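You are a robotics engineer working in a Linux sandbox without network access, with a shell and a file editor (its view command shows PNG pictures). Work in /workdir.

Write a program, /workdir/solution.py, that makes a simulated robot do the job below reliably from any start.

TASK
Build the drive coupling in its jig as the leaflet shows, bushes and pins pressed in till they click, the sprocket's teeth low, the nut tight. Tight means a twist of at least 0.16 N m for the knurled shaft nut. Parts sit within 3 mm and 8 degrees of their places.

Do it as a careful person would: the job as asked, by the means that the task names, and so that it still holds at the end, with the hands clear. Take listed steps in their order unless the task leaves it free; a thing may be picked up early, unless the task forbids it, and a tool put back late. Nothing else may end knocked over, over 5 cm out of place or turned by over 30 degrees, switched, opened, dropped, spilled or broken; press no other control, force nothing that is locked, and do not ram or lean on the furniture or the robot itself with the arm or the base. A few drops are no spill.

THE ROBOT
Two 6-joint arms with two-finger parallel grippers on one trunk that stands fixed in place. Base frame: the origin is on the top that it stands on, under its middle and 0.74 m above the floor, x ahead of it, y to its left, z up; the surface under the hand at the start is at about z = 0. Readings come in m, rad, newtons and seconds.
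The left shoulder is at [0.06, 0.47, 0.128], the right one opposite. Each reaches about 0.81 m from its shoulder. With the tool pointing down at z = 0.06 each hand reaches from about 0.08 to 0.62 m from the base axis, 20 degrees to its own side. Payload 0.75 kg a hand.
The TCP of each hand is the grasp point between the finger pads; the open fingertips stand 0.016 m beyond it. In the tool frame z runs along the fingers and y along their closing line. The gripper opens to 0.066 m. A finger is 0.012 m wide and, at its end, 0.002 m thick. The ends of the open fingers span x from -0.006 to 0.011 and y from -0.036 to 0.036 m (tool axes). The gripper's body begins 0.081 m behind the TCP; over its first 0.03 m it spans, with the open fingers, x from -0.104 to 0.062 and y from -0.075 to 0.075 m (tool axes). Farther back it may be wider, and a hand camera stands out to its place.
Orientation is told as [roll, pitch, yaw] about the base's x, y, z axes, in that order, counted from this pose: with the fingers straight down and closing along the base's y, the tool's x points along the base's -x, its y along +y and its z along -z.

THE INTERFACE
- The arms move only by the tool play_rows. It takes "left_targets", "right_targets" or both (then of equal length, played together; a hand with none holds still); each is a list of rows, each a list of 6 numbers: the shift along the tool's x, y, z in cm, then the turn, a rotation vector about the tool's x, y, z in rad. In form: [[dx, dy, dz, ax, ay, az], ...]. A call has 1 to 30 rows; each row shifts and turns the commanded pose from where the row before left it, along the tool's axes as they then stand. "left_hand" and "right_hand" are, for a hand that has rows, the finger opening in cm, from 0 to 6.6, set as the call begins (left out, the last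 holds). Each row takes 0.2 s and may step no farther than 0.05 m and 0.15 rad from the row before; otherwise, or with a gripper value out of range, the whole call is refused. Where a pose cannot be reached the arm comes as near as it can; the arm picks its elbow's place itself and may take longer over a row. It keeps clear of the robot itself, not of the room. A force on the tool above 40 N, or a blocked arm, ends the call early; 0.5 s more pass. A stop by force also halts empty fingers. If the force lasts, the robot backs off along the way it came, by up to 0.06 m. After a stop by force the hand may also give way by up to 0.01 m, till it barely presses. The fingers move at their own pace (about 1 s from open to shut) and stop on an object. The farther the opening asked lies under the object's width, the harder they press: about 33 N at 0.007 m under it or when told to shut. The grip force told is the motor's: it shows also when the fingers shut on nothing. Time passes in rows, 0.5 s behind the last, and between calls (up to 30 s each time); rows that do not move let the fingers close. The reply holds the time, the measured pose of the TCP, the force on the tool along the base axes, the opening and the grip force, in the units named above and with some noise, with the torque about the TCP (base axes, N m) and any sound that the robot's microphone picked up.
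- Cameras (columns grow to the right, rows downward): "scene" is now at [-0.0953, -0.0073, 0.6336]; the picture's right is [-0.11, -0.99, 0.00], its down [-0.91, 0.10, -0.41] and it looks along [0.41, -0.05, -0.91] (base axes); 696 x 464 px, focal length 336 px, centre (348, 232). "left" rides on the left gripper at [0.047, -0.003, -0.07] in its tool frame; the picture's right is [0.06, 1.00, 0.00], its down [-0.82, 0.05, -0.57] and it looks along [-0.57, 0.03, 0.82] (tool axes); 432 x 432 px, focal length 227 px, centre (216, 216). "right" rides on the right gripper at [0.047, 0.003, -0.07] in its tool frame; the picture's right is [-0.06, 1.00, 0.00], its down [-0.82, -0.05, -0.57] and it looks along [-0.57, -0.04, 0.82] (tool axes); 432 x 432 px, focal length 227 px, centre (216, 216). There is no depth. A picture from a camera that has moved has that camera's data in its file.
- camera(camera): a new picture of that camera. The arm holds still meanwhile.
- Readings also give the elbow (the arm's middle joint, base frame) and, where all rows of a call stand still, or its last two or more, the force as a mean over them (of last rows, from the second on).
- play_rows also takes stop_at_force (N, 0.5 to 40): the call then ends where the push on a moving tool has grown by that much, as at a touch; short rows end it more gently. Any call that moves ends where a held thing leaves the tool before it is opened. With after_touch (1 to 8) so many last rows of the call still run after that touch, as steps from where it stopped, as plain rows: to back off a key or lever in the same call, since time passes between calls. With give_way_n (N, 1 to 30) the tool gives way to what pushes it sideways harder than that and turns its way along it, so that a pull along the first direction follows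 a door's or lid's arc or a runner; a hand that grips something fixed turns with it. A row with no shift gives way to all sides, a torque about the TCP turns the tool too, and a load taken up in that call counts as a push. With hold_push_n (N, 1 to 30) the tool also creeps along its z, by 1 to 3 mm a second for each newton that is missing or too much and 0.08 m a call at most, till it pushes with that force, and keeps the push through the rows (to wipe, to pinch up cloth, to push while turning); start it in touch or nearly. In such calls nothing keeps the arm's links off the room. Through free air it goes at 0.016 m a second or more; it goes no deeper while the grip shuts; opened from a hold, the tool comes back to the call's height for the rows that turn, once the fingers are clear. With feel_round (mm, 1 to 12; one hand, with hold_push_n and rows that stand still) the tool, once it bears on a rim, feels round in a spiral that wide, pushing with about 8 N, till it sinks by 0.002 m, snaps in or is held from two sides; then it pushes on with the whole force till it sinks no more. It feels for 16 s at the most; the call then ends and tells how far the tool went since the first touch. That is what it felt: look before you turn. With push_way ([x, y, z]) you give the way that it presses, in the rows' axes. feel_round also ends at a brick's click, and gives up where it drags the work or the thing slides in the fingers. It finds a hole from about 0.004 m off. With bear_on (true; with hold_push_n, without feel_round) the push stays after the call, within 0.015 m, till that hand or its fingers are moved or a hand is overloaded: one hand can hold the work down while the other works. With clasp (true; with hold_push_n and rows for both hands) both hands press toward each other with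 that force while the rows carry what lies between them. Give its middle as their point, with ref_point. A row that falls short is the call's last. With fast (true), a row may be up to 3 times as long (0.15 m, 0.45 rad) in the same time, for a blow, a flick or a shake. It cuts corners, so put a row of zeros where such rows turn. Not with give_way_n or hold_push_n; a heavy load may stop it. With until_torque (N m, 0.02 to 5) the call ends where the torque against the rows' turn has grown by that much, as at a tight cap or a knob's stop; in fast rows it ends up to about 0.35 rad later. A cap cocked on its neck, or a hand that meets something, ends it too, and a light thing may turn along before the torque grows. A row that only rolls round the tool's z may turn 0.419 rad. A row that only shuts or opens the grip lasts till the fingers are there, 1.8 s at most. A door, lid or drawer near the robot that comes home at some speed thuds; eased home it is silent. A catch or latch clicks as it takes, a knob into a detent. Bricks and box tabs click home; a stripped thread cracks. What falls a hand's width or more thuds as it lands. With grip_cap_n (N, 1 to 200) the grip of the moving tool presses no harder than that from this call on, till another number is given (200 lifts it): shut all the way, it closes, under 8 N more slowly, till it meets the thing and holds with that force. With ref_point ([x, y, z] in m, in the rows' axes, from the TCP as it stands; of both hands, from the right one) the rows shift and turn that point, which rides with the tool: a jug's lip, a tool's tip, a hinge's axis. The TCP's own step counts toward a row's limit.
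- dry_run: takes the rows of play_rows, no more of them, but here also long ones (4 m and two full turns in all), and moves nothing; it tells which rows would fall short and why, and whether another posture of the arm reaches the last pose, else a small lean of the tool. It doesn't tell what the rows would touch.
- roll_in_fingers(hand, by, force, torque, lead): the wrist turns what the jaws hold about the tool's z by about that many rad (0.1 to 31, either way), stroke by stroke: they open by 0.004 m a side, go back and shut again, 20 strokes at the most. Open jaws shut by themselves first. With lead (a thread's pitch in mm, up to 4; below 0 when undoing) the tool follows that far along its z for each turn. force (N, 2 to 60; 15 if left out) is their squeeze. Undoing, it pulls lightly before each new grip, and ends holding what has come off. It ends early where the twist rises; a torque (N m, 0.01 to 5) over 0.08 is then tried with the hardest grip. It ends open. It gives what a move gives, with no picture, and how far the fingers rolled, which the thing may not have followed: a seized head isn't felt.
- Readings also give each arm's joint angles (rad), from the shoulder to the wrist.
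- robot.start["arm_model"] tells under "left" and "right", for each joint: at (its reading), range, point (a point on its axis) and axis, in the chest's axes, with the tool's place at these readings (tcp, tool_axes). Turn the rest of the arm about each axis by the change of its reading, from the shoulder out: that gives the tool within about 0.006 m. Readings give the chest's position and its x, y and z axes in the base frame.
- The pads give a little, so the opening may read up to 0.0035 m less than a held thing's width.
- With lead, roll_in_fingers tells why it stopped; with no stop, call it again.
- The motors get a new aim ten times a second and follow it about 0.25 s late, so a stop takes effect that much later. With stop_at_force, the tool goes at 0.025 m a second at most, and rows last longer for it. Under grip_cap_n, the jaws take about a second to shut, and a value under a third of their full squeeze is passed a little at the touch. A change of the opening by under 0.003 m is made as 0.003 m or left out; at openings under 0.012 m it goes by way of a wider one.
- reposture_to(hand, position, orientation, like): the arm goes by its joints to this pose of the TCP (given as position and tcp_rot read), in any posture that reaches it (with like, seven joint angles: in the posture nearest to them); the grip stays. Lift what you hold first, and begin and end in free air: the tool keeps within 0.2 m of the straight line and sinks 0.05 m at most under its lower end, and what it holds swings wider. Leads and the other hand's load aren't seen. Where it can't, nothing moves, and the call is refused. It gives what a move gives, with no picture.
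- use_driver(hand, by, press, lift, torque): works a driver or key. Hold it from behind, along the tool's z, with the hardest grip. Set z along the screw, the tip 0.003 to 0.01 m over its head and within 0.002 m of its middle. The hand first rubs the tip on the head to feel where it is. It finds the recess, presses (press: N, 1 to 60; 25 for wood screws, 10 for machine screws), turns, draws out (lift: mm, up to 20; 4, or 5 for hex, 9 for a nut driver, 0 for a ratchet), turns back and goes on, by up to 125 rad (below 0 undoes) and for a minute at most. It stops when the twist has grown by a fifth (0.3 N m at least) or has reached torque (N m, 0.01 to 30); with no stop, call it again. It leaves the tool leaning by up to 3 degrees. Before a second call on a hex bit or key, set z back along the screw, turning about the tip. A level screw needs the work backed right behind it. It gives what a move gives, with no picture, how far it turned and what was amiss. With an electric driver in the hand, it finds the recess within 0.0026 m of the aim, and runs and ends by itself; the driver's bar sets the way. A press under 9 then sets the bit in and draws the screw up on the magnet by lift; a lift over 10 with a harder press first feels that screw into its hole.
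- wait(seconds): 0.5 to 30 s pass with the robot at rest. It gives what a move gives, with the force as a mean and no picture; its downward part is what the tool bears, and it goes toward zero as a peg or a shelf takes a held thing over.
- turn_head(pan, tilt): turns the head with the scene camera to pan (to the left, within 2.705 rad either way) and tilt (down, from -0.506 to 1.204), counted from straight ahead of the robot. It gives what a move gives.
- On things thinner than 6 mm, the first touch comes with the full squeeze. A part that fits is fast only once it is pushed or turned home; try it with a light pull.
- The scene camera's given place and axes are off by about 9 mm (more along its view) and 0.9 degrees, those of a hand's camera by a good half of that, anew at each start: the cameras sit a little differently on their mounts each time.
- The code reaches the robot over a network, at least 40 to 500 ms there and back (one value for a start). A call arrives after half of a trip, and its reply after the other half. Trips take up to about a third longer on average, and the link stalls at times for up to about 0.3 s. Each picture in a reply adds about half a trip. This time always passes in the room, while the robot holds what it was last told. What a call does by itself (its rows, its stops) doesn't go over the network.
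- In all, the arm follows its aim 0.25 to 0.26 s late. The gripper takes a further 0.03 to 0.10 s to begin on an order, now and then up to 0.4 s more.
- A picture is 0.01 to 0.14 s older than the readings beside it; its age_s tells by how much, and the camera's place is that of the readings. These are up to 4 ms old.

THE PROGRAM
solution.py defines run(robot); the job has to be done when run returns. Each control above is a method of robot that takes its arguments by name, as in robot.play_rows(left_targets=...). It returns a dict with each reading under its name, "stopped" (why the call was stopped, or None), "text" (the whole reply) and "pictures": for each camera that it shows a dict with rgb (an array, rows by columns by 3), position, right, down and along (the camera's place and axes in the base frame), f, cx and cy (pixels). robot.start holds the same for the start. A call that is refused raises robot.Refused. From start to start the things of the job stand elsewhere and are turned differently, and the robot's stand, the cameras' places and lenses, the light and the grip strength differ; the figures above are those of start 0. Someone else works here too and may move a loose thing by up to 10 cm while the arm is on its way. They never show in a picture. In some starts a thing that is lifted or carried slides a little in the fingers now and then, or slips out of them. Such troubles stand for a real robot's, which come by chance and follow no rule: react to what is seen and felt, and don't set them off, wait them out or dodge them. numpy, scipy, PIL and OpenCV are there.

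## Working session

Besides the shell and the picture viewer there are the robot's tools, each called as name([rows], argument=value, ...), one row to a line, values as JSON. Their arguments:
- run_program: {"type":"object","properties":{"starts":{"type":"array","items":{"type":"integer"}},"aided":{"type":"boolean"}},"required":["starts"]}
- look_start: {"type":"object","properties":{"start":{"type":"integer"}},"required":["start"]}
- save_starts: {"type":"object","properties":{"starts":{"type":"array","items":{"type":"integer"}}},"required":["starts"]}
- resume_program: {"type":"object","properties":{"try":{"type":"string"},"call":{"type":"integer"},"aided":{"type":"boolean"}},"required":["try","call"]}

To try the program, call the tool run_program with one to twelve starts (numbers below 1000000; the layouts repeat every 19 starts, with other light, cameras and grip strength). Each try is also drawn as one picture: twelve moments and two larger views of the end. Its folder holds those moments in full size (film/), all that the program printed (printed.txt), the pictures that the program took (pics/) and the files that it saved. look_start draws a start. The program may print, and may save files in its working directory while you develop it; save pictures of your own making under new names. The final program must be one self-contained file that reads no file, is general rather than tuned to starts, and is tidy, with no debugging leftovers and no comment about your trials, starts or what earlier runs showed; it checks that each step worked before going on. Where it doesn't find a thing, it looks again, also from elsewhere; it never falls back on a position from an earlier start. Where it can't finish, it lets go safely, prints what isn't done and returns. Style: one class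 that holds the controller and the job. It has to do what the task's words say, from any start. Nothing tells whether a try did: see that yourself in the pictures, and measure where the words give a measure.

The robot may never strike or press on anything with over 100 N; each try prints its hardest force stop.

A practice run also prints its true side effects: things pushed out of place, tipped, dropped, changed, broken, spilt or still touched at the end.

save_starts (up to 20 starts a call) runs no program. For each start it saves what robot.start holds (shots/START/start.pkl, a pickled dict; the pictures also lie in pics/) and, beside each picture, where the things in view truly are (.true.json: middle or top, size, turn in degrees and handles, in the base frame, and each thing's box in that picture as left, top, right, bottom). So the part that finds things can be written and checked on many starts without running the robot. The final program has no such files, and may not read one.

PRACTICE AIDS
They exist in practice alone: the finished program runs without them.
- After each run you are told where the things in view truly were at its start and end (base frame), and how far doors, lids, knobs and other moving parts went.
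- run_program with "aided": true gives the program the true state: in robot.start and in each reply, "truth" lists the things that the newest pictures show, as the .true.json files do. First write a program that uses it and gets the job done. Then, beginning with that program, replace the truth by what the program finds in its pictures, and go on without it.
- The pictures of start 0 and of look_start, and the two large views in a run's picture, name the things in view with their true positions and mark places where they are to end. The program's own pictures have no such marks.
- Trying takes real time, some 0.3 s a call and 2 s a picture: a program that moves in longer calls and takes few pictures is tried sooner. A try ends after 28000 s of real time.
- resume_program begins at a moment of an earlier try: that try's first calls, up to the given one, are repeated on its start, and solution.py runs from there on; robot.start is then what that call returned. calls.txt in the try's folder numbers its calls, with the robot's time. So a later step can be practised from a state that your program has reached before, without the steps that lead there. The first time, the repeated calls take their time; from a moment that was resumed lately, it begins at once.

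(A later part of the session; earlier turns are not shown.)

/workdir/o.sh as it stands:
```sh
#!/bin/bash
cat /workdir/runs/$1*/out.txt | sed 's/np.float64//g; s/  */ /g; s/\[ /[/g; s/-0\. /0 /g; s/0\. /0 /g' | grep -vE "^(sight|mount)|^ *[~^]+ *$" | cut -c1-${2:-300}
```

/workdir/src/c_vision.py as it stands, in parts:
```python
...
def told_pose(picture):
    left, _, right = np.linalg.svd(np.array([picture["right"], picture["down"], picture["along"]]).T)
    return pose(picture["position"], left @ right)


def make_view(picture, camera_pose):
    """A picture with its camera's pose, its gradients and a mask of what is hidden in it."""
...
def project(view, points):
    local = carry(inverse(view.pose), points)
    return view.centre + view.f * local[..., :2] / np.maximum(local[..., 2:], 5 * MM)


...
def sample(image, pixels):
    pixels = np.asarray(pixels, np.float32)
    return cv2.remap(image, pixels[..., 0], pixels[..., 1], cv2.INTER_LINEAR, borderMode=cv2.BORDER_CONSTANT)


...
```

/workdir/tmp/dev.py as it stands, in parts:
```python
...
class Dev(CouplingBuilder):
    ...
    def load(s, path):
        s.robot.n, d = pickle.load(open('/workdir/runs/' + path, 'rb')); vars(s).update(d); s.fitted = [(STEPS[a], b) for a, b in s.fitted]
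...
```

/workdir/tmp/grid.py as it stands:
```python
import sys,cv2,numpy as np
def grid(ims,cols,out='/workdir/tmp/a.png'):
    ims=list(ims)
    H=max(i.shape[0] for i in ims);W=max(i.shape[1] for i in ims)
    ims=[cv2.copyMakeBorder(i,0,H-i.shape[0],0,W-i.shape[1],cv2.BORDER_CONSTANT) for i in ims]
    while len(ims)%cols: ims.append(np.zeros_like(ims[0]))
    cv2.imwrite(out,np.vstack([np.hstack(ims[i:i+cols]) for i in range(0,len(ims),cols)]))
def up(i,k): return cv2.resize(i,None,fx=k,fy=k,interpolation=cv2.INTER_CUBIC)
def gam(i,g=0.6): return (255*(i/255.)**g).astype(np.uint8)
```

```bash
cd /workdir && cat src/e_find.py src/f_room.py; cat tmp/dev.py tmp/x4.py tmp/ld.py tmp/sv.py tmp/ed.py
```

```text
# ---------------------------------------------------------------- finding parts

# Ranges of light, warmth and ruddiness that tell the parts' materials apart.
LOOKS = {
    "upper hub": ((0.9, 9), (-0.1, 0.09), (-1, 0.05)),
    "ring": ((0.55, 1.8), (0.15, 1), (0.07, 1)),
    "bush": ((0, 0.75), (-0.15, 0.1), (-1, 0.07)),
    "pin": ((0.85, 9), (-0.1, 0.07), (-1, 0.05)),
    "bearing": ((0.8, 2.5), (-0.04, 0.25), (0.06, 1)),
    "collar": ((0.55, 1.8), (0.08, 1), (0, 0.24)),
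    "sprocket": ((0, 0.9), (-0.15, 0.1), (-1, 0.07)),
    "nut": ((0.85, 9), (-0.1, 0.07), (-1, 0.05)),
}


def blobs(view, mask):
    """The mask's patches with their holes filled: each a crop of the view, its slices, its pixels and its area."""
    contours = cv2.findContours(mask.astype(np.uint8), cv2.RETR_EXTERNAL, cv2.CHAIN_APPROX_NONE)[0]
    for contour in contours:
        x, y, wide, tall = cv2.boundingRect(contour)
        pad = max(wide, tall) // 2
        x0, y0 = max(x - pad, 0), max(y - pad, 0)
        window = np.s_[y0:y + tall + pad, x0:x + wide + pad]
        crop = SimpleNamespace(pose=view.pose, f=view.f, centre=view.centre - (x0, y0), hidden=view.hidden[window])
        filled = cv2.drawContours(np.zeros(crop.hidden.shape, np.uint8), [contour - (x0, y0)], 0, 1, -1) > 0
        ray = rays(view, (x + wide / 2, y + tall / 2))
        area = filled.sum() * (view.pose[2, 3] / ray[2] / view.f) ** 2 / np.linalg.norm(ray)
        if filled.sum() > 25:
            yield crop, window, filled, area


def middle_of(mask):
    return np.argwhere(mask).mean(0)[::-1]


def match_silhouette(crop, filled, shape, rest):
    """Lay a resting shape over a patch; give their overlap and its pose."""
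    level = carry(rest, (0, 0, height(shape) / 2))[2]
    lies = abs(rest[2, 2]) < 0.9

    def moments(mask):
        spots = on_level(crop, np.argwhere(mask)[:, ::-1], level)[:, :2]
        return spots.mean(0), heading(np.linalg.eigh(np.cov(spots.T))[1][:, 1]) if lies else 0.0

    (middle, direction), matches = moments(filled), []
    for yaw in (direction, direction + np.pi) if lies else (0.0,):
        spot = middle
        for _ in range(4):
            place = shift(*spot) @ turn_z(yaw) @ rest
            drawn = silhouette(crop, shape, place) & ~crop.hidden
            matches.append(((drawn & filled).sum() / (drawn | filled).sum(), place))
            if drawn.sum() > 5:
                drawn_middle, drawn_direction = moments(drawn)
                spot, yaw = spot + middle - drawn_middle, yaw + wrap(direction - drawn_direction, np.pi)
    return max(matches, key=lambda match: match[0])


def find_parts(view, pixels):
    """The loose parts that a picture shows on the bench."""
    found = []
    closed = cv2.morphologyEx(pixels.thing.astype(np.uint8), cv2.MORPH_CLOSE, np.ones((3, 3), np.uint8))
    for crop, window, filled, area in blobs(view, closed):
        if not 150e-6 < area < 0.013:
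            continue
        own = filled & pixels.thing[window]
        looks = [np.percentile(image[window][own], share)
                 for image, share in ((pixels.light, 60), (pixels.warmth, 60), (pixels.ruddy, 90))]
        guesses = [(*match_silhouette(crop, filled, SHAPES[kind], rest), kind, stance)
                   for kind in LOOSE if all(low < look < high for look, (low, high) in zip(looks, LOOKS[kind]))
                   for stance, rest in STANCES[kind].items()]
        overlap, place, kind, stance = max(guesses, key=lambda guess: guess[0], default=(0, None, None, None))
        if overlap > 0.62:
            found.append(SimpleNamespace(kind=kind, stance=stance, pose=place, overlap=overlap))
    return found


def find_hub(view, pixels):
    """The lower hub: the bright disc whose edges fit it best."""
    shape, fits = SHAPES["lower hub"], []
    bright = (pixels.thing & (pixels.light > 1.1) & (abs(pixels.warmth) < 0.12)).astype(np.uint8)
    for _, window, filled, area in blobs(view, cv2.morphologyEx(bright, cv2.MORPH_OPEN, np.ones((5, 5), np.uint8))):
        if 0.004 < area < 0.02:
            spot = on_level(view, middle_of(filled) + (window[1].start, window[0].start), HUB_FACE)
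            tries = [slide_outline(view, shape, pose(spot) @ turn_z(yaw), 9) for yaw in np.arange(-45, 45, 10) * DEG]
            fits.append(fit_outline(view, shape, max(tries, key=lambda t: t[0])[1],
                                    (10, 10, 3, 0.5, 0.5, 10), spans=(3, 2, 2, 1.5)))
    return max(fits, key=lambda fit: fit.quality, default=None)
# ---------------------------------------------------------------- free room

# Obstacles are upright columns: x, y, radius, bottom, top.
ROBOT_COLUMNS = np.array(
    [(0, 0, 0.055, 0, 0.02), (0, 0, 0.04, 0, 0.12)]
    + [(-0.4 * z, 0, 0.04, z - 0.05, z + 0.05) for z in np.arange(0.1, 0.6, 0.07)]
    + [(x, y, size, 0, top) for y in (-0.47, 0.47)
       for x, size, top in ((0.06, 0.105, 0.012), (0.06, 0.075, 0.16), (-0.08, 0.075, 0.08))])
GRID_CORNER, GRID_STEP, GRID_SHAPE = np.array([-0.3, -0.75, 0.005]), 0.01, (115, 151, 33)
LEAFLET_LEAN = 0.48
PAD_TIP = np.array([2.6, 0, 16]) * MM


def columns(shape, place):
    rows = []
    for s in shape.solids:
        ends = carry(place, [(s.x, s.y, z) for z in (s.bottom, (s.bottom + s.top) / 2, s.top)])
        if abs(place[2, 2]) > 0.95:
            rows.append((*ends[1, :2], s.radius, ends[:, 2].min(), ends[:, 2].max()))
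        else:
            rows += [(x, y, s.radius, z - s.radius, z + s.radius) for x, y, z in ends]
    return np.array(rows)


@lru_cache
def gripper_points(opening):
    """Points on the gripper in the tool frame; the fourth value is the room that each needs."""
    points = []
    for back in (0, 8, 16, 26, 36, 50, 66, 82):
        points += [(x, side * (opening / MM / 2 + y), 16 - back, back / 16)
                   for x in (-3 - 0.3 * back, 2, 8 + 0.24 * back) for y in (0, min(2 + 0.42 * back, 24))
                   for side in (1, -1)]
    points += [(x, y, z, 8) for x in (-25, 0, 25) for y in range(-75, 76, 25) for z in (-83, -125)]
    points += [(x, y, z, 8) for x in (45, 68) for y in (-12, 12) for z in (-68, -100)]
    points += [(x, y, z, 8) for x in (-113, -82, -50) for y in (-35, 0, 35) for z in (-96, -152)]
    points += [(0, 0, z, 45) for z in (-160, -200)]
    return np.array(points) * MM


def shape_points(shape, place):
    angles = np.arange(12) * np.pi / 6
    points = [(s.radius * np.cos(a), s.radius * np.sin(a), z)
              for s in shape.solids for z in (s.bottom, s.top) for a in angles]
    return np.c_[carry(place, points), np.zeros(len(points))]


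def column_gaps(points, obstacles):
    """Each point's distance from the nearest column."""
    x, y, size, bottom, top = obstacles.T
    beside = np.hypot(points[:, :1] - x, points[:, 1:2] - y) - size
    beyond = np.maximum(points[:, 2:] - top, bottom - points[:, 2:])
    return np.where((beside > 0) & (beyond > 0), np.hypot(beside, beyond), np.maximum(beside, beyond)).min(1)


def clutter_field(view, pixels, known):
    """Distances to whatever else stands on the bench, taken as tall as the picture allows.

    Small things and the wooden block are low, and the pale leaflet leans away on its stand.
    """
    square = np.ones((3, 3), np.uint8)
    unknown = cv2.morphologyEx((~pixels.bare & ~known).astype(np.uint8), cv2.MORPH_OPEN, square) > 0
    low, leaflet = np.zeros_like(unknown), np.zeros_like(unknown)
    for _, window, filled, area in blobs(view, unknown):
        wooden = 0.1 < np.median(pixels.warmth[window][filled]) < 0.4
        low[window] |= filled & (area < 0.002 or (area < 0.02 and wooden))
    for _, window, filled, area in blobs(view, pixels.thing & (pixels.light > 1.15) & (abs(pixels.warmth) < 0.15)):
        leaflet[window] |= (cv2.dilate(cv2.fillConvexPoly(np.zeros(filled.shape, np.uint8), cv2.convexHull(
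            np.argwhere(filled)[:, ::-1]), 1), square, iterations=4) > 0) & (area > 0.02)
    cells = GRID_CORNER + GRID_STEP * np.moveaxis(np.indices(GRID_SHAPE, np.float32), 0, -1)
    u, v = np.moveaxis(np.round(project(view, cells)).astype(np.int32), -1, 0)
    u, v = np.clip(u, 0, unknown.shape[1] - 1), np.clip(v, 0, unknown.shape[0] - 1)
    taken = np.cumprod(unknown[v, u] & ~(low[v, u] & (cells[..., 2] > 0.03)), axis=2, dtype=bool)
    for level in range(1, GRID_SHAPE[2]):
        behind_foot = np.roll(taken[..., 0], round(LEAFLET_LEAN * level), axis=0)
        taken[..., level] &= behind_foot | ~leaflet[v[..., 0], u[..., 0]]
    for x, y, size, *_ in ROBOT_COLUMNS:
        taken[np.hypot(cells[:, :, 0, 0] - x, cells[:, :, 0, 1] - y) < size + 0.035] = False
    return (distance_transform_edt(~taken) - 0.5).astype(np.float32) * GRID_STEP


def clutter_gaps(points, field):
    cells = (points - GRID_CORNER) / GRID_STEP
    above = np.maximum(cells[:, 2] - GRID_SHAPE[2] + 1, 0) * GRID_STEP
    return map_coordinates(field, cells.T, order=1, mode="nearest") + above


# ======================================================== development
import sys, pickle, os, json, time, traceback
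np.set_printoptions(precision=2, suppress=True, linewidth=220)
def kd(nm): return {'lower coupling hub':'lower hub','upper coupling hub':'upper hub'}.get(nm,nm.split()[-1])
def tw(M): return to_twist(M)*([1e3]*3+[1/DEG]*3)
class Spy:
    def __init__(s, robot):
        s.r = robot; s.n = 0; s.start = robot.start; s.Refused = robot.Refused; s.truth = {}; s.npic = 0
    def __getattr__(s, name):
        def call(**k):
            r = getattr(s.r, name)(**k); s.n += 1
            if 'text' in r:
                extra = [l for l in r['text'].split('\n') if (l.split(':')[0] not in r or not l.startswith(('left_','right_','time'))) and not l.startswith(('chest','head pan','truth')) and 'allow a turn' not in l and l.strip()]
                if name != 'camera' and (extra or r.get('stopped')): print('   [%d %s]' % (s.n, name), ' '.join(extra)[:330])
            if name == 'camera': s.truth = r.get('truth', [])
            return r
        return call
class Dev(CouplingBuilder):
    def __init__(s, robot):
        sys.stdout = open('out.txt', 'w', buffering=1); os.makedirs('v', exist_ok=True)
        super().__init__(Spy(robot)); s.tag = ''
    def look(s, hand):
        v = super().look(hand); v.n = s.robot.n
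        pickle.dump(dict(rgb=v.rgb.astype(np.uint8), pose=v.pose, f=v.f, c=v.centre, tool=s.tool(hand), width=s.width(hand), hand=hand, tag=s.tag,
                         hub=s.hub, truth=s.robot.truth, held=s.arms[hand].held and vars(s.arms[hand].held), fitted=[(tuple(a),b) for a,b in s.fitted]), open('v/%04d.pkl' % v.n, 'wb'))
        return v
    def add_sighting(s, hand, fit):
        print('sight', s.robot.n, hand, round(fit.quality, 2), tw(inverse(s.hub) @ fit.pose)); super().add_sighting(hand, fit)
    def find_mount(s, hand):
        m = s.arms[hand].mount; f = super().find_mount(hand); print('mount', round(f.quality, 2), tw(inverse(m) @ s.arms[hand].mount))
    def save(s, name):
        d = {k: v for k, v in vars(s).items() if k not in ('robot', 'reply', 'last_fit')}
        d['fitted'] = [(STEPS.index(a), b) for a, b in s.fitted]
        pickle.dump((s.robot.n, d), open('st_%s.pkl' % name, 'wb')); print('==', name, 'call', s.robot.n)
    def load(s, path):
        s.robot.n, d = pickle.load(open('/workdir/runs/' + path, 'rb')); vars(s).update(d); s.fitted = [(STEPS[a], b) for a, b in s.fitted]
    def show(s, hand, tag, target=None):
        r = s.reply; T = s.tool(hand)
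        print(tag, 'n', s.robot.n, 'tip', carry(T, PAD_TIP) * 1e3, '' if target is None else 'err %s' % np.r_[(carry(T, PAD_TIP) - carry(target, PAD_TIP)) * 1e3, tw(inverse(target) @ T)[3:]],
              'lag', (s.joints(hand) - s.arms[hand].aim - DROOP * s.torques(hand, s.joints(hand))).round(4) * 1e3, 'F', r[hand + '_wrist_force'], 'w', s.width(hand))
def resumed(robot):
    if len(robot.start.get('pictures', ())) < 3:
        robot.start = dict(robot.start, pictures=pickle.load(open('/workdir/shots/0/start.pkl', 'rb'))['pictures'])
    return robot

def P(*a): print('  ', *a)
def _note(s, name, kind, after):
    s.robot.fits.append((s.robot.n, name, kind, after)); pickle.dump(s.robot.fits, open('fits.pkl', 'wb'))
def _diff(before, after, R=None):
    F = pose(before[:3, 3], R); return tw(inverse(F) @ after @ inverse(before) @ F).round(1)
def hook(f):
    name = f.__name__[1:]; base = getattr(CouplingBuilder, name)
    setattr(Dev, name, lambda s, *a, **k: f(s, lambda: base(s, *a, **k), *a, **k))
@hook
def _measure(s, go, hand, part):
    b = part.pose
    try: r = go()
    except Setback as e: P('measure', s.robot.n, 'FAIL', e); raise
    _note(s, 'measure', part.kind, part.pose); P('measure', s.robot.n, 'q %.2f' % r.quality, _diff(b, part.pose)[[0, 1, 2, 5]]); return r
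@hook
def _check_held(s, go, hand, view):
    h = s.arms[hand].held; b = s.tool(hand) @ h.pose; r = go(); _note(s, 'held', h.kind, r.pose)
    P('held', s.robot.n, 'q %.2f' % r.quality, _diff(b, r.pose, s.tool(hand)[:3, :3])); return r
@hook
def _sight_hub(s, go, hand, view):
    b = s.hub; r = go(); _note(s, 'hub', None, s.last_fit.pose); P('hub', s.robot.n, 'q %.2f' % s.last_fit.quality, _diff(b, s.last_fit.pose)); return r
@hook
def _inspect(s, go, hand, step, at):
    r = go(); _note(s, 'inspect', step.kind, s.last_fit.pose); P('inspect', s.robot.n, 'q %.2f' % s.last_fit.quality, 'rise', r and round(r * 1e3, 1), _diff(s.seat(step, at), s.last_fit.pose)); return r
Spy.fits = []
@hook
def _grip(s, go, hand, opening, **k):
    go()
    if s.reply[hand + '_grasp_force'] > 1: P('grip', s.robot.n, s.width(hand), s.reply[hand + '_grasp_force'], 'tip z %.1f' % (carry(s.tool(hand), PAD_TIP)[2] * 1e3))
def _foot(s, hand):
    d = (s.tool(hand) @ s.arms[hand].held.pose - s.seat_now)[:3, 3] * 1e3
    return '(%.1f %.1f %.1f F%.0f)' % (*d, s.reply[hand + '_wrist_force'][2])
@hook
def _play(s, go, hand, aims, **k):
    go()
    if s.trace is not None and s.arms[hand].held: s.trace.append(_foot(s, hand))
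Dev.trace = None
def _traced(s, go, hand, seat, name):
    s.seat_now = seat; s.trace = []
    try: return go()
    finally: P(name, s.robot.n, len(s.trace), ' '.join(s.trace[-4:]), 'w', s.width(hand), 'lean %.1f' % (lean(s.tool(hand) @ s.arms[hand].held.pose, seat) / DEG) if s.arms[hand].held else ''); s.trace = None
@hook
def _feel_in(s, go, hand, step, seat): return _traced(s, go, hand, shift(z=(step.mouth - step.seat) * MM) @ seat, 'feel')
@hook
def _sink(s, go, hand, seat): return _traced(s, go, hand, seat, 'sink')
@hook
def _attempt(s, go, step):
    s.tag = step.kind; go(); s.save('%02d' % len(s.fitted))
@hook
def _choose(s, go, step):
    t = time.process_time(); part, take, put = r = go()
    print('##', step.kind, take.hand, 'cost %.1f' % take.cost, 'lean %.0f' % (lean(take.tool, DOWN) / DEG), part.pose[:2, 3], 'ov %.2f' % part.overlap, ('put', put.tool[:2, 3]) if put else '', 'cpu %.1f' % (time.process_time() - t)); return r
@hook
def _push(s, go, hand, target, force):
    go(); d = (carry(s.tool(hand), PAD_TIP) - carry(target, PAD_TIP)) * 1e3
    s.pushes.append('%d:(%.0f %.1f F%.0f)' % (force, np.hypot(*d[:2]), d[2], s.reply[hand + '_wrist_force'][2]))
@hook
def _press(s, go, *a):
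    s.pushes = []
    try: return go()
    finally: P('press', s.robot.n, ' '.join(s.pushes), s.sounds)
def run(robot):
    s = Dev(robot)
    try: s.build()
    except Exception: print(traceback.format_exc()[-450:])
import pickle,sys,json,glob,numpy as np
exec(compile(''.join(open(f).read()+'\n' for f in sorted(glob.glob('/workdir/src/*.py'))),'src','exec'))
sys.path.insert(0,'/workdir/tmp')
from grid import *
np.set_printoptions(precision=2,suppress=True,linewidth=200)
def kd(nm): return {'lower coupling hub':'lower hub','upper coupling hub':'upper hub'}.get(nm,nm.split()[-1])
def draw(v,items,ctr,half=40,k=5,g=0.7):
    c=np.round(ctr).astype(int);H,W=v.hidden.shape;x0=int(np.clip(c[0]-half,0,W-2*half));y0=int(np.clip(c[1]-half,0,H-2*half))
    im=up(gam(v.rgb[y0:y0+2*half,x0:x0+2*half,::-1].astype(np.uint8),g),k).copy()
    for (sh,P),col in zip(items,[(0,255,0),(0,0,255),(255,0,255),(0,255,255)]*4):
        for p in visible_edges(v,sh,P)[1]: cv2.circle(im,tuple(np.round((p-(x0,y0)+.5)*k-.5).astype(int).tolist()),1,col,-1)
    return im
def lv(f):
    d=pickle.load(open(f,'rb'));v=make_view(dict(rgb=d['rgb'],f=d['f'],cx=d['c'][0]+.5,cy=d['c'][1]+.5),d['pose'])
    v.hidden=finger_silhouette(v,d['tool'],d['width']);v.d=SimpleNamespace(**d);return v
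def state(run,name):
    s=CouplingBuilder.__new__(CouplingBuilder);n,d=pickle.load(open(f'/workdir/runs/{run}/st_{name}.pkl','rb'));vars(s).update(d);s.fitted=[(STEPS[a],b) for a,b in s.fitted];return s
# show saved views with their fits: run, call numbers
exec(open('/workdir/tmp/ld.py').read())
run=glob.glob('/workdir/runs/'+sys.argv[1]+'*')[0];FT=pickle.load(open(run+'/fits.pkl','rb')) if glob.glob(run+'/fits.pkl') else [];ims=[]
half=int(sys.argv[2])
for n in map(int,sys.argv[3:]):
    v=lv(run+'/v/%04d.pkl'%n);s=CouplingBuilder.__new__(CouplingBuilder);s.fitted=[(Step(*a),b) for a,b in v.d.fitted]
    it=[(SHAPES[k] if k else s.assembly(),P) for m,nm,k,P in FT if m==n]
    ims.append(draw(v,it,(216,200),half,200/half))
grid(ims,min(4,len(ims)))
def sub(f,a,b):
    f='/workdir/src/'+f;s=open(f).read();assert s.count(a)==1,(f,s.count(a),a);open(f,'w').write(s.replace(a,b))
def between(f,a,b,new):
    f='/workdir/src/'+f;s=open(f).read();i=s.index(a);j=s.index(b,i+1) if b else len(s);open(f,'w').write(s[:i]+new+s[j:])
```

```bash
cd /workdir && ./o.sh 022_start0 260 | tail -120; ls runs/022_start0 runs/022_start0/film; tail -5 runs/022_start0/calls.txt
```

```text
 measure 389 q 0.45 [-4.9 -0.6 0 -1.6]
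 measure 391 q 0.33 [-0.2 -0.7 0 0.9]
 grip 399 0.0155 33.6 tip z 1.8
 held 401 q 0.58 [-1. -0.8 1. 0 0.8 0.8]
== 07 call 406
## pin right cost 0.8 lean 22 [0.16 0.09] ov 0.79 cpu 0.3
 measure 410 q 0.57 [0.2 0.9 0 -2.9]
 measure 412 q 0.60 [-0.2 1.2 0 1.4]
 grip 421 0.0155 33.2 tip z 2.7
 held 423 q 0.72 [-0.2 -0.4 0.9 0 0.8 0 ]
 held 425 q 0.65 [-0.2 0 -0.1 0 -0.4 0 ]
 hub 425 q 0.87 [-0.1 0.6 -0.7 -0.3 0 0 ]
 feel 435 10 (0.2 0.8 3.6 F2) (-0.0 0.3 3.0 F2) (-0.1 -0.9 -0.1 F1) (-0.1 0.0 -2.5 F1) w 0.0155 lean 0.8
 sink 444 9 (-0.2 -0.7 3.1 F3) (0.4 -0.2 2.8 F8) (0.8 0.7 2.8 F7) (1.0 0.6 2.6 F9) w 0.0155 lean 1.0
 hub 448 q 0.80 [-0.4 0.4 -0.9 -0.3 -0.1 0.2]
 inspect 448 q 0.97 rise 4.0 [-0.5 0.5 2.9 -0.9 -0.8 0 ]
 [460 play_rows] heard: snap
 press 463 7:(3 2.2 F1) 14:(2 0.4 F10) 0:(1 1.6 F2) ['snap']
 hub 464 q 0.88 [0.4 0.8 -0.6 -0.1 -0.2 0.3]
 inspect 464 q 0.80 rise 2.2 [0.6 0.9 1.5 -1. 0.4 0 ]
== 08 call 464
## pin left cost 1.5 lean 0 [0.4 0.08] ov 0.88 ('put', array([0.43, 0.15])) cpu 7.3
 measure 469 q 0.60 [-3.2 -2.4 0 0.4]
 measure 471 q 0.70 [0.1 0.3 0 -0.2]
 grip 479 0.0155 33.3 tip z 1.1
 held 481 q 0.71 [-0.6 -0.1 0 0 -0.2 0.1]
== 08 call 486
## pin left cost 0.8 lean 22 [0.47 0.13] ov 0.75 cpu 0.2
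 measure 490 q 0.68 [-3.6 -0.5 0 5.3]
 measure 492 q 0.71 [1.4 -0.1 0.1 0 ]
 grip 500 0.0155 32.9 tip z 3.8
 held 502 q 0.77 [0.6 1.1 -2.2 -0.1 1.1 -2.4]
 held 504 q 0.71 [-0.3 -0.4 -0.1 0 -0.7 0.6]
 hub 504 q 0.82 [0.1 0.3 0.8 0 0 0.1]
 feel 516 12 (0.2 -0.4 5.0 F2) (0.1 -0.0 2.9 F2) (0.3 0.0 0.7 F1) (0.2 0.1 -3.8 F0) w 0.0155 lean 0.6
 sink 524 8 (-0.3 0.4 5.8 F4) (-0.4 -0.2 5.7 F8) (-0.3 -0.4 5.6 F9) (-0.3 -0.5 5.6 F8) w 0.0155 lean 0.7
 hub 528 q 0.80 [0.5 0.4 0.4 0 -0.1 0.5]
 inspect 528 q 0.85 rise 1.6 [0.4 0.4 2.1 0.1 -0.6 0 ]
 [537 play_rows] heard: snap
 press 540 7:(1 2.5 F5) 14:(2 2.0 F15) 20:(2 1.1 F16) 0:(1 1.3 F2) ['snap']
 hub 541 q 0.75 [-0.3 -0.1 -0.4 0.1 -0.4 -1. ]
 inspect 541 q 0.84 rise 1.2 [-0.2 -0.2 1. 1. -0.5 0 ]
== 09 call 541
## pin right cost 1.9 lean 15 [0.24 -0.3 ] ov 0.81 ('put', array([0.13, 0.05])) cpu 3.1
 measure 545 q 0.46 [-5.7 2. 0 1.3]
 measure 547 q 0.51 [0.3 0 0 -0.6]
 grip 555 0.0155 32.9 tip z 3.0
 held 557 q 0.69 [-0.4 1.3 1.5 0 -0.7 -1.3]
== 09 call 563
## pin right cost 0.9 lean 30 [0.11 0.08] ov 0.68 cpu 0.1
 measure 567 q 0.37 [-0.3 2.9 0 -1. ]
 measure 569 q 0.47 [-1.7 0.4 0 2. ]
 grip 578 0.0155 32.5 tip z 3.9
 held 580 q 0.76 [0.2 -1. -0.3 0 0.9 1. ]
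 held 583 q 0.79 [0.6 0.7 2.7 0 2.8 -1.2]
 hub 583 q 0.77 [0.2 0.1 -0.3 0.1 0.1 -0.3]
 feel 591 8 (0.6 -0.4 2.7 F0) (0.2 -0.6 2.6 F1) (0.1 0.5 0.9 F2) (0.2 -0.3 -4.2 F2) w 0.0155 lean 0.5
 sink 599 8 (0.1 -0.1 4.0 F3) (0.2 0.2 3.2 F6) (0.2 0.2 3.0 F8) (0.3 0.9 2.8 F10) w 0.0155 lean 0.6
 hub 603 q 0.76 [0.3 0.2 -0.4 0 0.1 -0.8]
 inspect 603 q 0.83 rise 1.2 [0.2 0.3 0.8 -0.4 -0.2 0 ]
 [610 play_rows] heard: snap
 press 613 7:(2 2.1 F3) 14:(2 0.6 F13) 0:(1 1.2 F-0) ['snap']
 hub 614 q 0.72 [-0.5 0.4 -0.8 0 -0.2 -0.8]
 inspect 614 q 0.75 rise 5.5 [-0.4 0.4 4.9 0.2 0 0 ]
== 10 call 614
## bearing right cost 1.5 lean 0 [0.18 0 ] ov 0.95 cpu 0.3
 measure 618 q 0.95 [-2.5 2.3 -0.9 0.4]
 measure 620 q 0.93 [0.1 0 0.7 -0.4]
 grip 629 0.0339 32.6 tip z 0.3
 held 631 q 0.78 [0.2 0.1 0 0.1 0.1 0 ]
 held 633 q 0.71 [0.1 -0.2 -0.2 -0.1 0.8 0 ]
 hub 633 q 0.83 [-0.1 0.2 -0.7 -0.1 0 0.7]
 feel 643 10 (-0.3 -0.3 2.8 F-4) (0.5 -0.4 2.3 F0) (-0.2 -1.4 0.5 F-4) (-0.5 0.4 -3.3 F-4) w 0.0335 lean 0.6
 sink 651 8 (0.1 0.7 10.8 F2) (-0.0 0.0 3.5 F1) (-0.0 0.6 1.3 F3) (-0.2 0.2 -0.2 F0) w 0.0335 lean 0.1
 hub 655 q 0.74 [-0.1 0.2 -0.8 0.2 0 1.7]
 inspect 655 q 0.85 rise -0.3 [-0.4 0.3 -1.1 -0.3 -0.2 0 ]
== 11 call 655
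## collar right cost 1.3 lean 0 [0.11 -0.13] ov 0.81 cpu 0.2
 measure 659 q 0.95 [-3.6 5.3 -0.8 0.4]
 measure 661 q 0.89 [0.1 -0.2 0.3 0 ]
 grip 668 0.0235 32.8 tip z 1.4
 held 670 q 0.95 [-0.2 -0.1 -0.5 0.2 -1.4 0 ]
 held 672 q 0.83 [0.1 0 -0.1 0.3 0.2 0.2]
 hub 672 q 0.78 [0 0 -0.7 -0.1 -0.1 -1.8]
 feel 688 16 (1.0 1.6 2.8 F3) (-0.1 -0.1 1.0 F-3) (-0.2 0.2 -1.1 F0) (-0.8 0.3 -4.4 F-3) w 0.0235 lean 1.0
 sink 694 6 (-0.2 0.2 12.9 F-1) (0.2 0.4 9.3 F3) (-0.1 0.2 3.2 F4) (-0.3 0.3 -0.3 F6) w 0.0235 lean 0.2
 hub 698 q 0.76 [0.2 0.3 -0.8 -0.1 -0.2 0.2]
 inspect 698 q 0.84 rise 0.9 [0 0.6 0.1 0 -0.4 0 ]
== 12 call 698
## sprocket right cost 0.2 lean 0 [0.27 -0.17] ov 0.88 cpu 0.2
 measure 702 q 0.88 [-3.9 0.5 1.4 0.4]
 measure 704 q 0.86 [-0.5 -0.1 0.6 -0.4]
 grip 711 0.0309 33.2 tip z 9.0
 held 713 q 0.56 [0.3 0.3 -2. 0.1 -1.8 0 ]
 held 715 q 0.56 [-0.6 -0.3 1.4 0.1 -0.4 -0.1]
 hub 715 q 0.78 [-0.2 0.3 -0.6 0 0 -0.4]
 feel 729 14 (-0.3 -0.3 4.6 F-4) (-0.5 -0.4 2.6 F-3) (-0.5 0.2 1.3 F-2) (-0.7 0.5 -6.1 F3) w 0.0309 lean 0.5
 sink 733 4 (-0.9 0.3 1.8 F3) (-0.7 0.3 1.7 F5) (-0.7 0.3 1.6 F2) (-0.6 0.4 1.4 F12) w 0.0309 lean 0.4
 hub 737 q 0.94 [-0.1 0.2 -0.3 0 0.1 0.1]
 inspect 737 q 0.69 rise 0.8 [-0.6 0.4 0.6 -0.3 -0.4 0 ]
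== 13 call 737
## nut right cost 0.6 lean 0 [0.31 -0.45] ov 0.80 cpu 0.1
 measure 741 q 0.82 [-10.5 3.7 0.4 0.3]
 measure 743 q 0.64 [0.2 -0.2 0.8 0 ]
 grip 750 0.0278 32.8 tip z 4.4
 held 752 q 0.65 [0.2 0.1 -1.1 0 0.2 0 ]
 held 754 q 0.67 [0.2 0 -0.2 0 -0.3 0 ]
 hub 754 q 0.73 [0.1 0 -1. 0.2 -0.4 2.4]
 feel 771 17 (0.1 0.5 -0.1 F3) (0.2 0.8 -0.1 F11) (0.2 0.8 -0.3 F3) (0.2 0.9 -1.1 F6) w 0.0277 lean 0.2
 [772 roll_in_fingers] fingers rolled: 2.67 strokes: 5 stopped: the arm has no room for the strokes
[310.79 -3.91 144.36]
 [774 roll_in_fingers] stopped: the force on the tool changed by as much as was asked; the commanded pose is now the measured one fingers rolled: 0.035 strokes: 2
[311.88 -5.99 153.72]
 [776 roll_in_fingers] fingers rolled: 0.052 strokes: 3 stopped: the arm has no room for the strokes
[311.28 -4.19 140.03]
 [778 roll_in_fingers] fingers rolled: 0.052 strokes: 3 stopped: the arm has no room for the strokes
[309.15 -3.91 137.07]
 hub 783 q 0.84 [-0.1 -0.9 -0.9 -0.4 -0.1 0 ]
 inspect 783 q 0.75 rise 10.2 [-0.3 -0.1 9.3 -0.5 0.3 0 ]
== 14 call 783
runs/022_start0:
calls.txt
film
film.png
fits.pkl
out.txt
pics
printed.txt
solution.py
st_01.pkl
st_02.pkl
st_03.pkl
st_04.pkl
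st_05.pkl
st_06.pkl
st_07.pkl
st_08.pkl
st_09.pkl
st_10.pkl
st_11.pkl
st_12.pkl
st_13.pkl
st_14.pkl
v

runs/022_start0/film:
00_0s.png
01_55s.png
02_137s.png
03_202s.png
04_293s.png
05_508s.png
06_618s.png
07_780s.png
08_903s.png
09_1040s.png
10_1299s.png
11_1425s.png
780 1417.7 s reposture_to
781 1418.7 s play_rows
782 1420.1 s play_rows
783 1420.2 s camera
784 1425.3 s play_rows
```

View /workdir/start0/pics/000_scene.png

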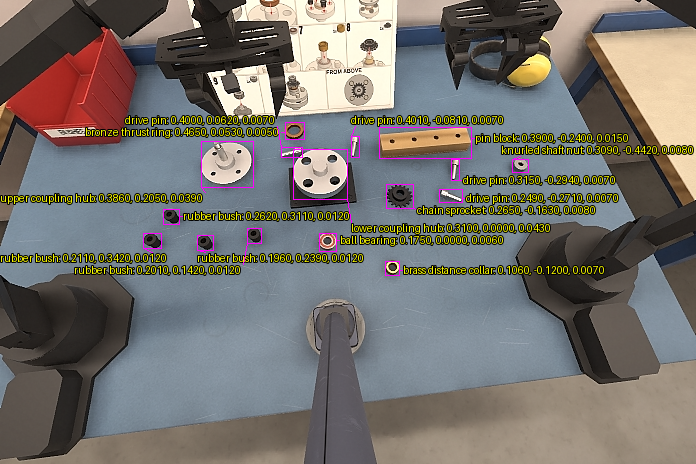

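```bash
cd /workdir && grep -h "heard" runs/*/out.txt | sed 's/.*heard/heard/' | sort | uniq -c; grep -B3 -A2 "pop" runs/*/out.txt | cut -c1-220 | head -12; cat tmp/u6.py; ls runs/ | tail -8; ls runs/022_start0/pics | head -5
```

```text
      1 heard: pop
     16 heard: snap
      1 heard: snap, snap
runs/016_start0/out.txt-   [298 play_rows] None right joints allow a turn about the tool's z of: [2.967, -3.142]
runs/016_start0/out.txt-   [299 play_rows] None right joints allow a turn about the tool's z of: [2.967, -3.142]
runs/016_start0/out.txt-   [300 play_rows] None right joints allow a turn about the tool's z of: [2.967, -3.142]
runs/016_start0/out.txt:   [301 play_rows] None right joints allow a turn about the tool's z of: [2.967, -3.142] heard: pop
runs/016_start0/out.txt-   pressed False [2.02 0.27 1.83] [-1.4, -5.5, 28.3]
runs/016_start0/out.txt-   [303 play_rows] None right joints allow a turn about the tool's z of: [2.967, -3.142]
exec(open('/workdir/tmp/ld.py').read())
f=sorted(glob.glob(sys.argv[1]+'/pics/*scene.png'))[int(sys.argv[2]) if len(sys.argv)>2 else -1];j=json.load(open(f[:-3]+'json'));print(f,list(j))
j=j.get('camera',j);p=dict(j,rgb=cv2.imread(f)[...,::-1])
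v=make_view(p,told_pose(p));k=classify_pixels(v);ft=find_hub(v,k)
v.hidden=silhouette(v,JIG,ft.pose,1);k=classify_pixels(v);im=p['rgb'][...,::-1].copy();im2=im.copy();im2[k.thing]=im2[k.thing]//2+np.uint8([0,127,0]);im2[v.hidden]//=2
im2=up(im2,2).copy()
for g in find_parts(v,k):
    c=(project(v,g.pose[:3,3])*2).astype(int);cv2.putText(im2,'%s %.2f'%(g.kind,g.overlap),(int(c[0])+12,int(c[1])),0,.5,(255,255,255),1)
grid([im2[160:720,200:1200]],1)
019_start0
020_start0
020_start2
021_start0
021_start2
022_start0
022_start2
023_start0
000_left.json
000_left.png
000_right.json
000_right.png
000_scene.json
```

```bash
cd /workdir && cat > tmp/w1.py <<'E'
exec(open('/workdir/tmp/ld.py').read())
xs=np.arange(0.30,-0.25,-0.001);ys=np.arange(0.75,-0.75,-0.001)
G=np.stack(np.broadcast_arrays(xs[:,None],ys[None],0.012),-1)
acc=[]
for n in range(38):
    p=pickle.load(open(f'shots/{n}/start.pkl','rb'))['pictures']['scene'];v=make_view(p,told_pose(p))
    im=sample(v.rgb,project(v,G));acc.append(im*100/np.median(im[100:200,500:1000]))
im=np.median(acc,0).clip(0,255).astype(np.uint8)[...,::-1];im=gam(im,.6).copy()
for x in np.arange(-.2,.3,.05): cv2.line(im,(0,int((.3-x)*1000)),(1500,int((.3-x)*1000)),(0,255,255) if abs(x)<.01 else (0,160,0),1)
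for y in np.arange(-.7,.71,.05): cv2.line(im,(int((.75-y)*1000),0),(int((.75-y)*1000),550),(0,255,255) if abs(abs(y)-.45)<.01 else (0,160,0),1)
grid([np.hstack([im[:,50:500],im[:,1000:1450]])],1)
E
python3 tmp/w1.py
```

```text
(no output)
```

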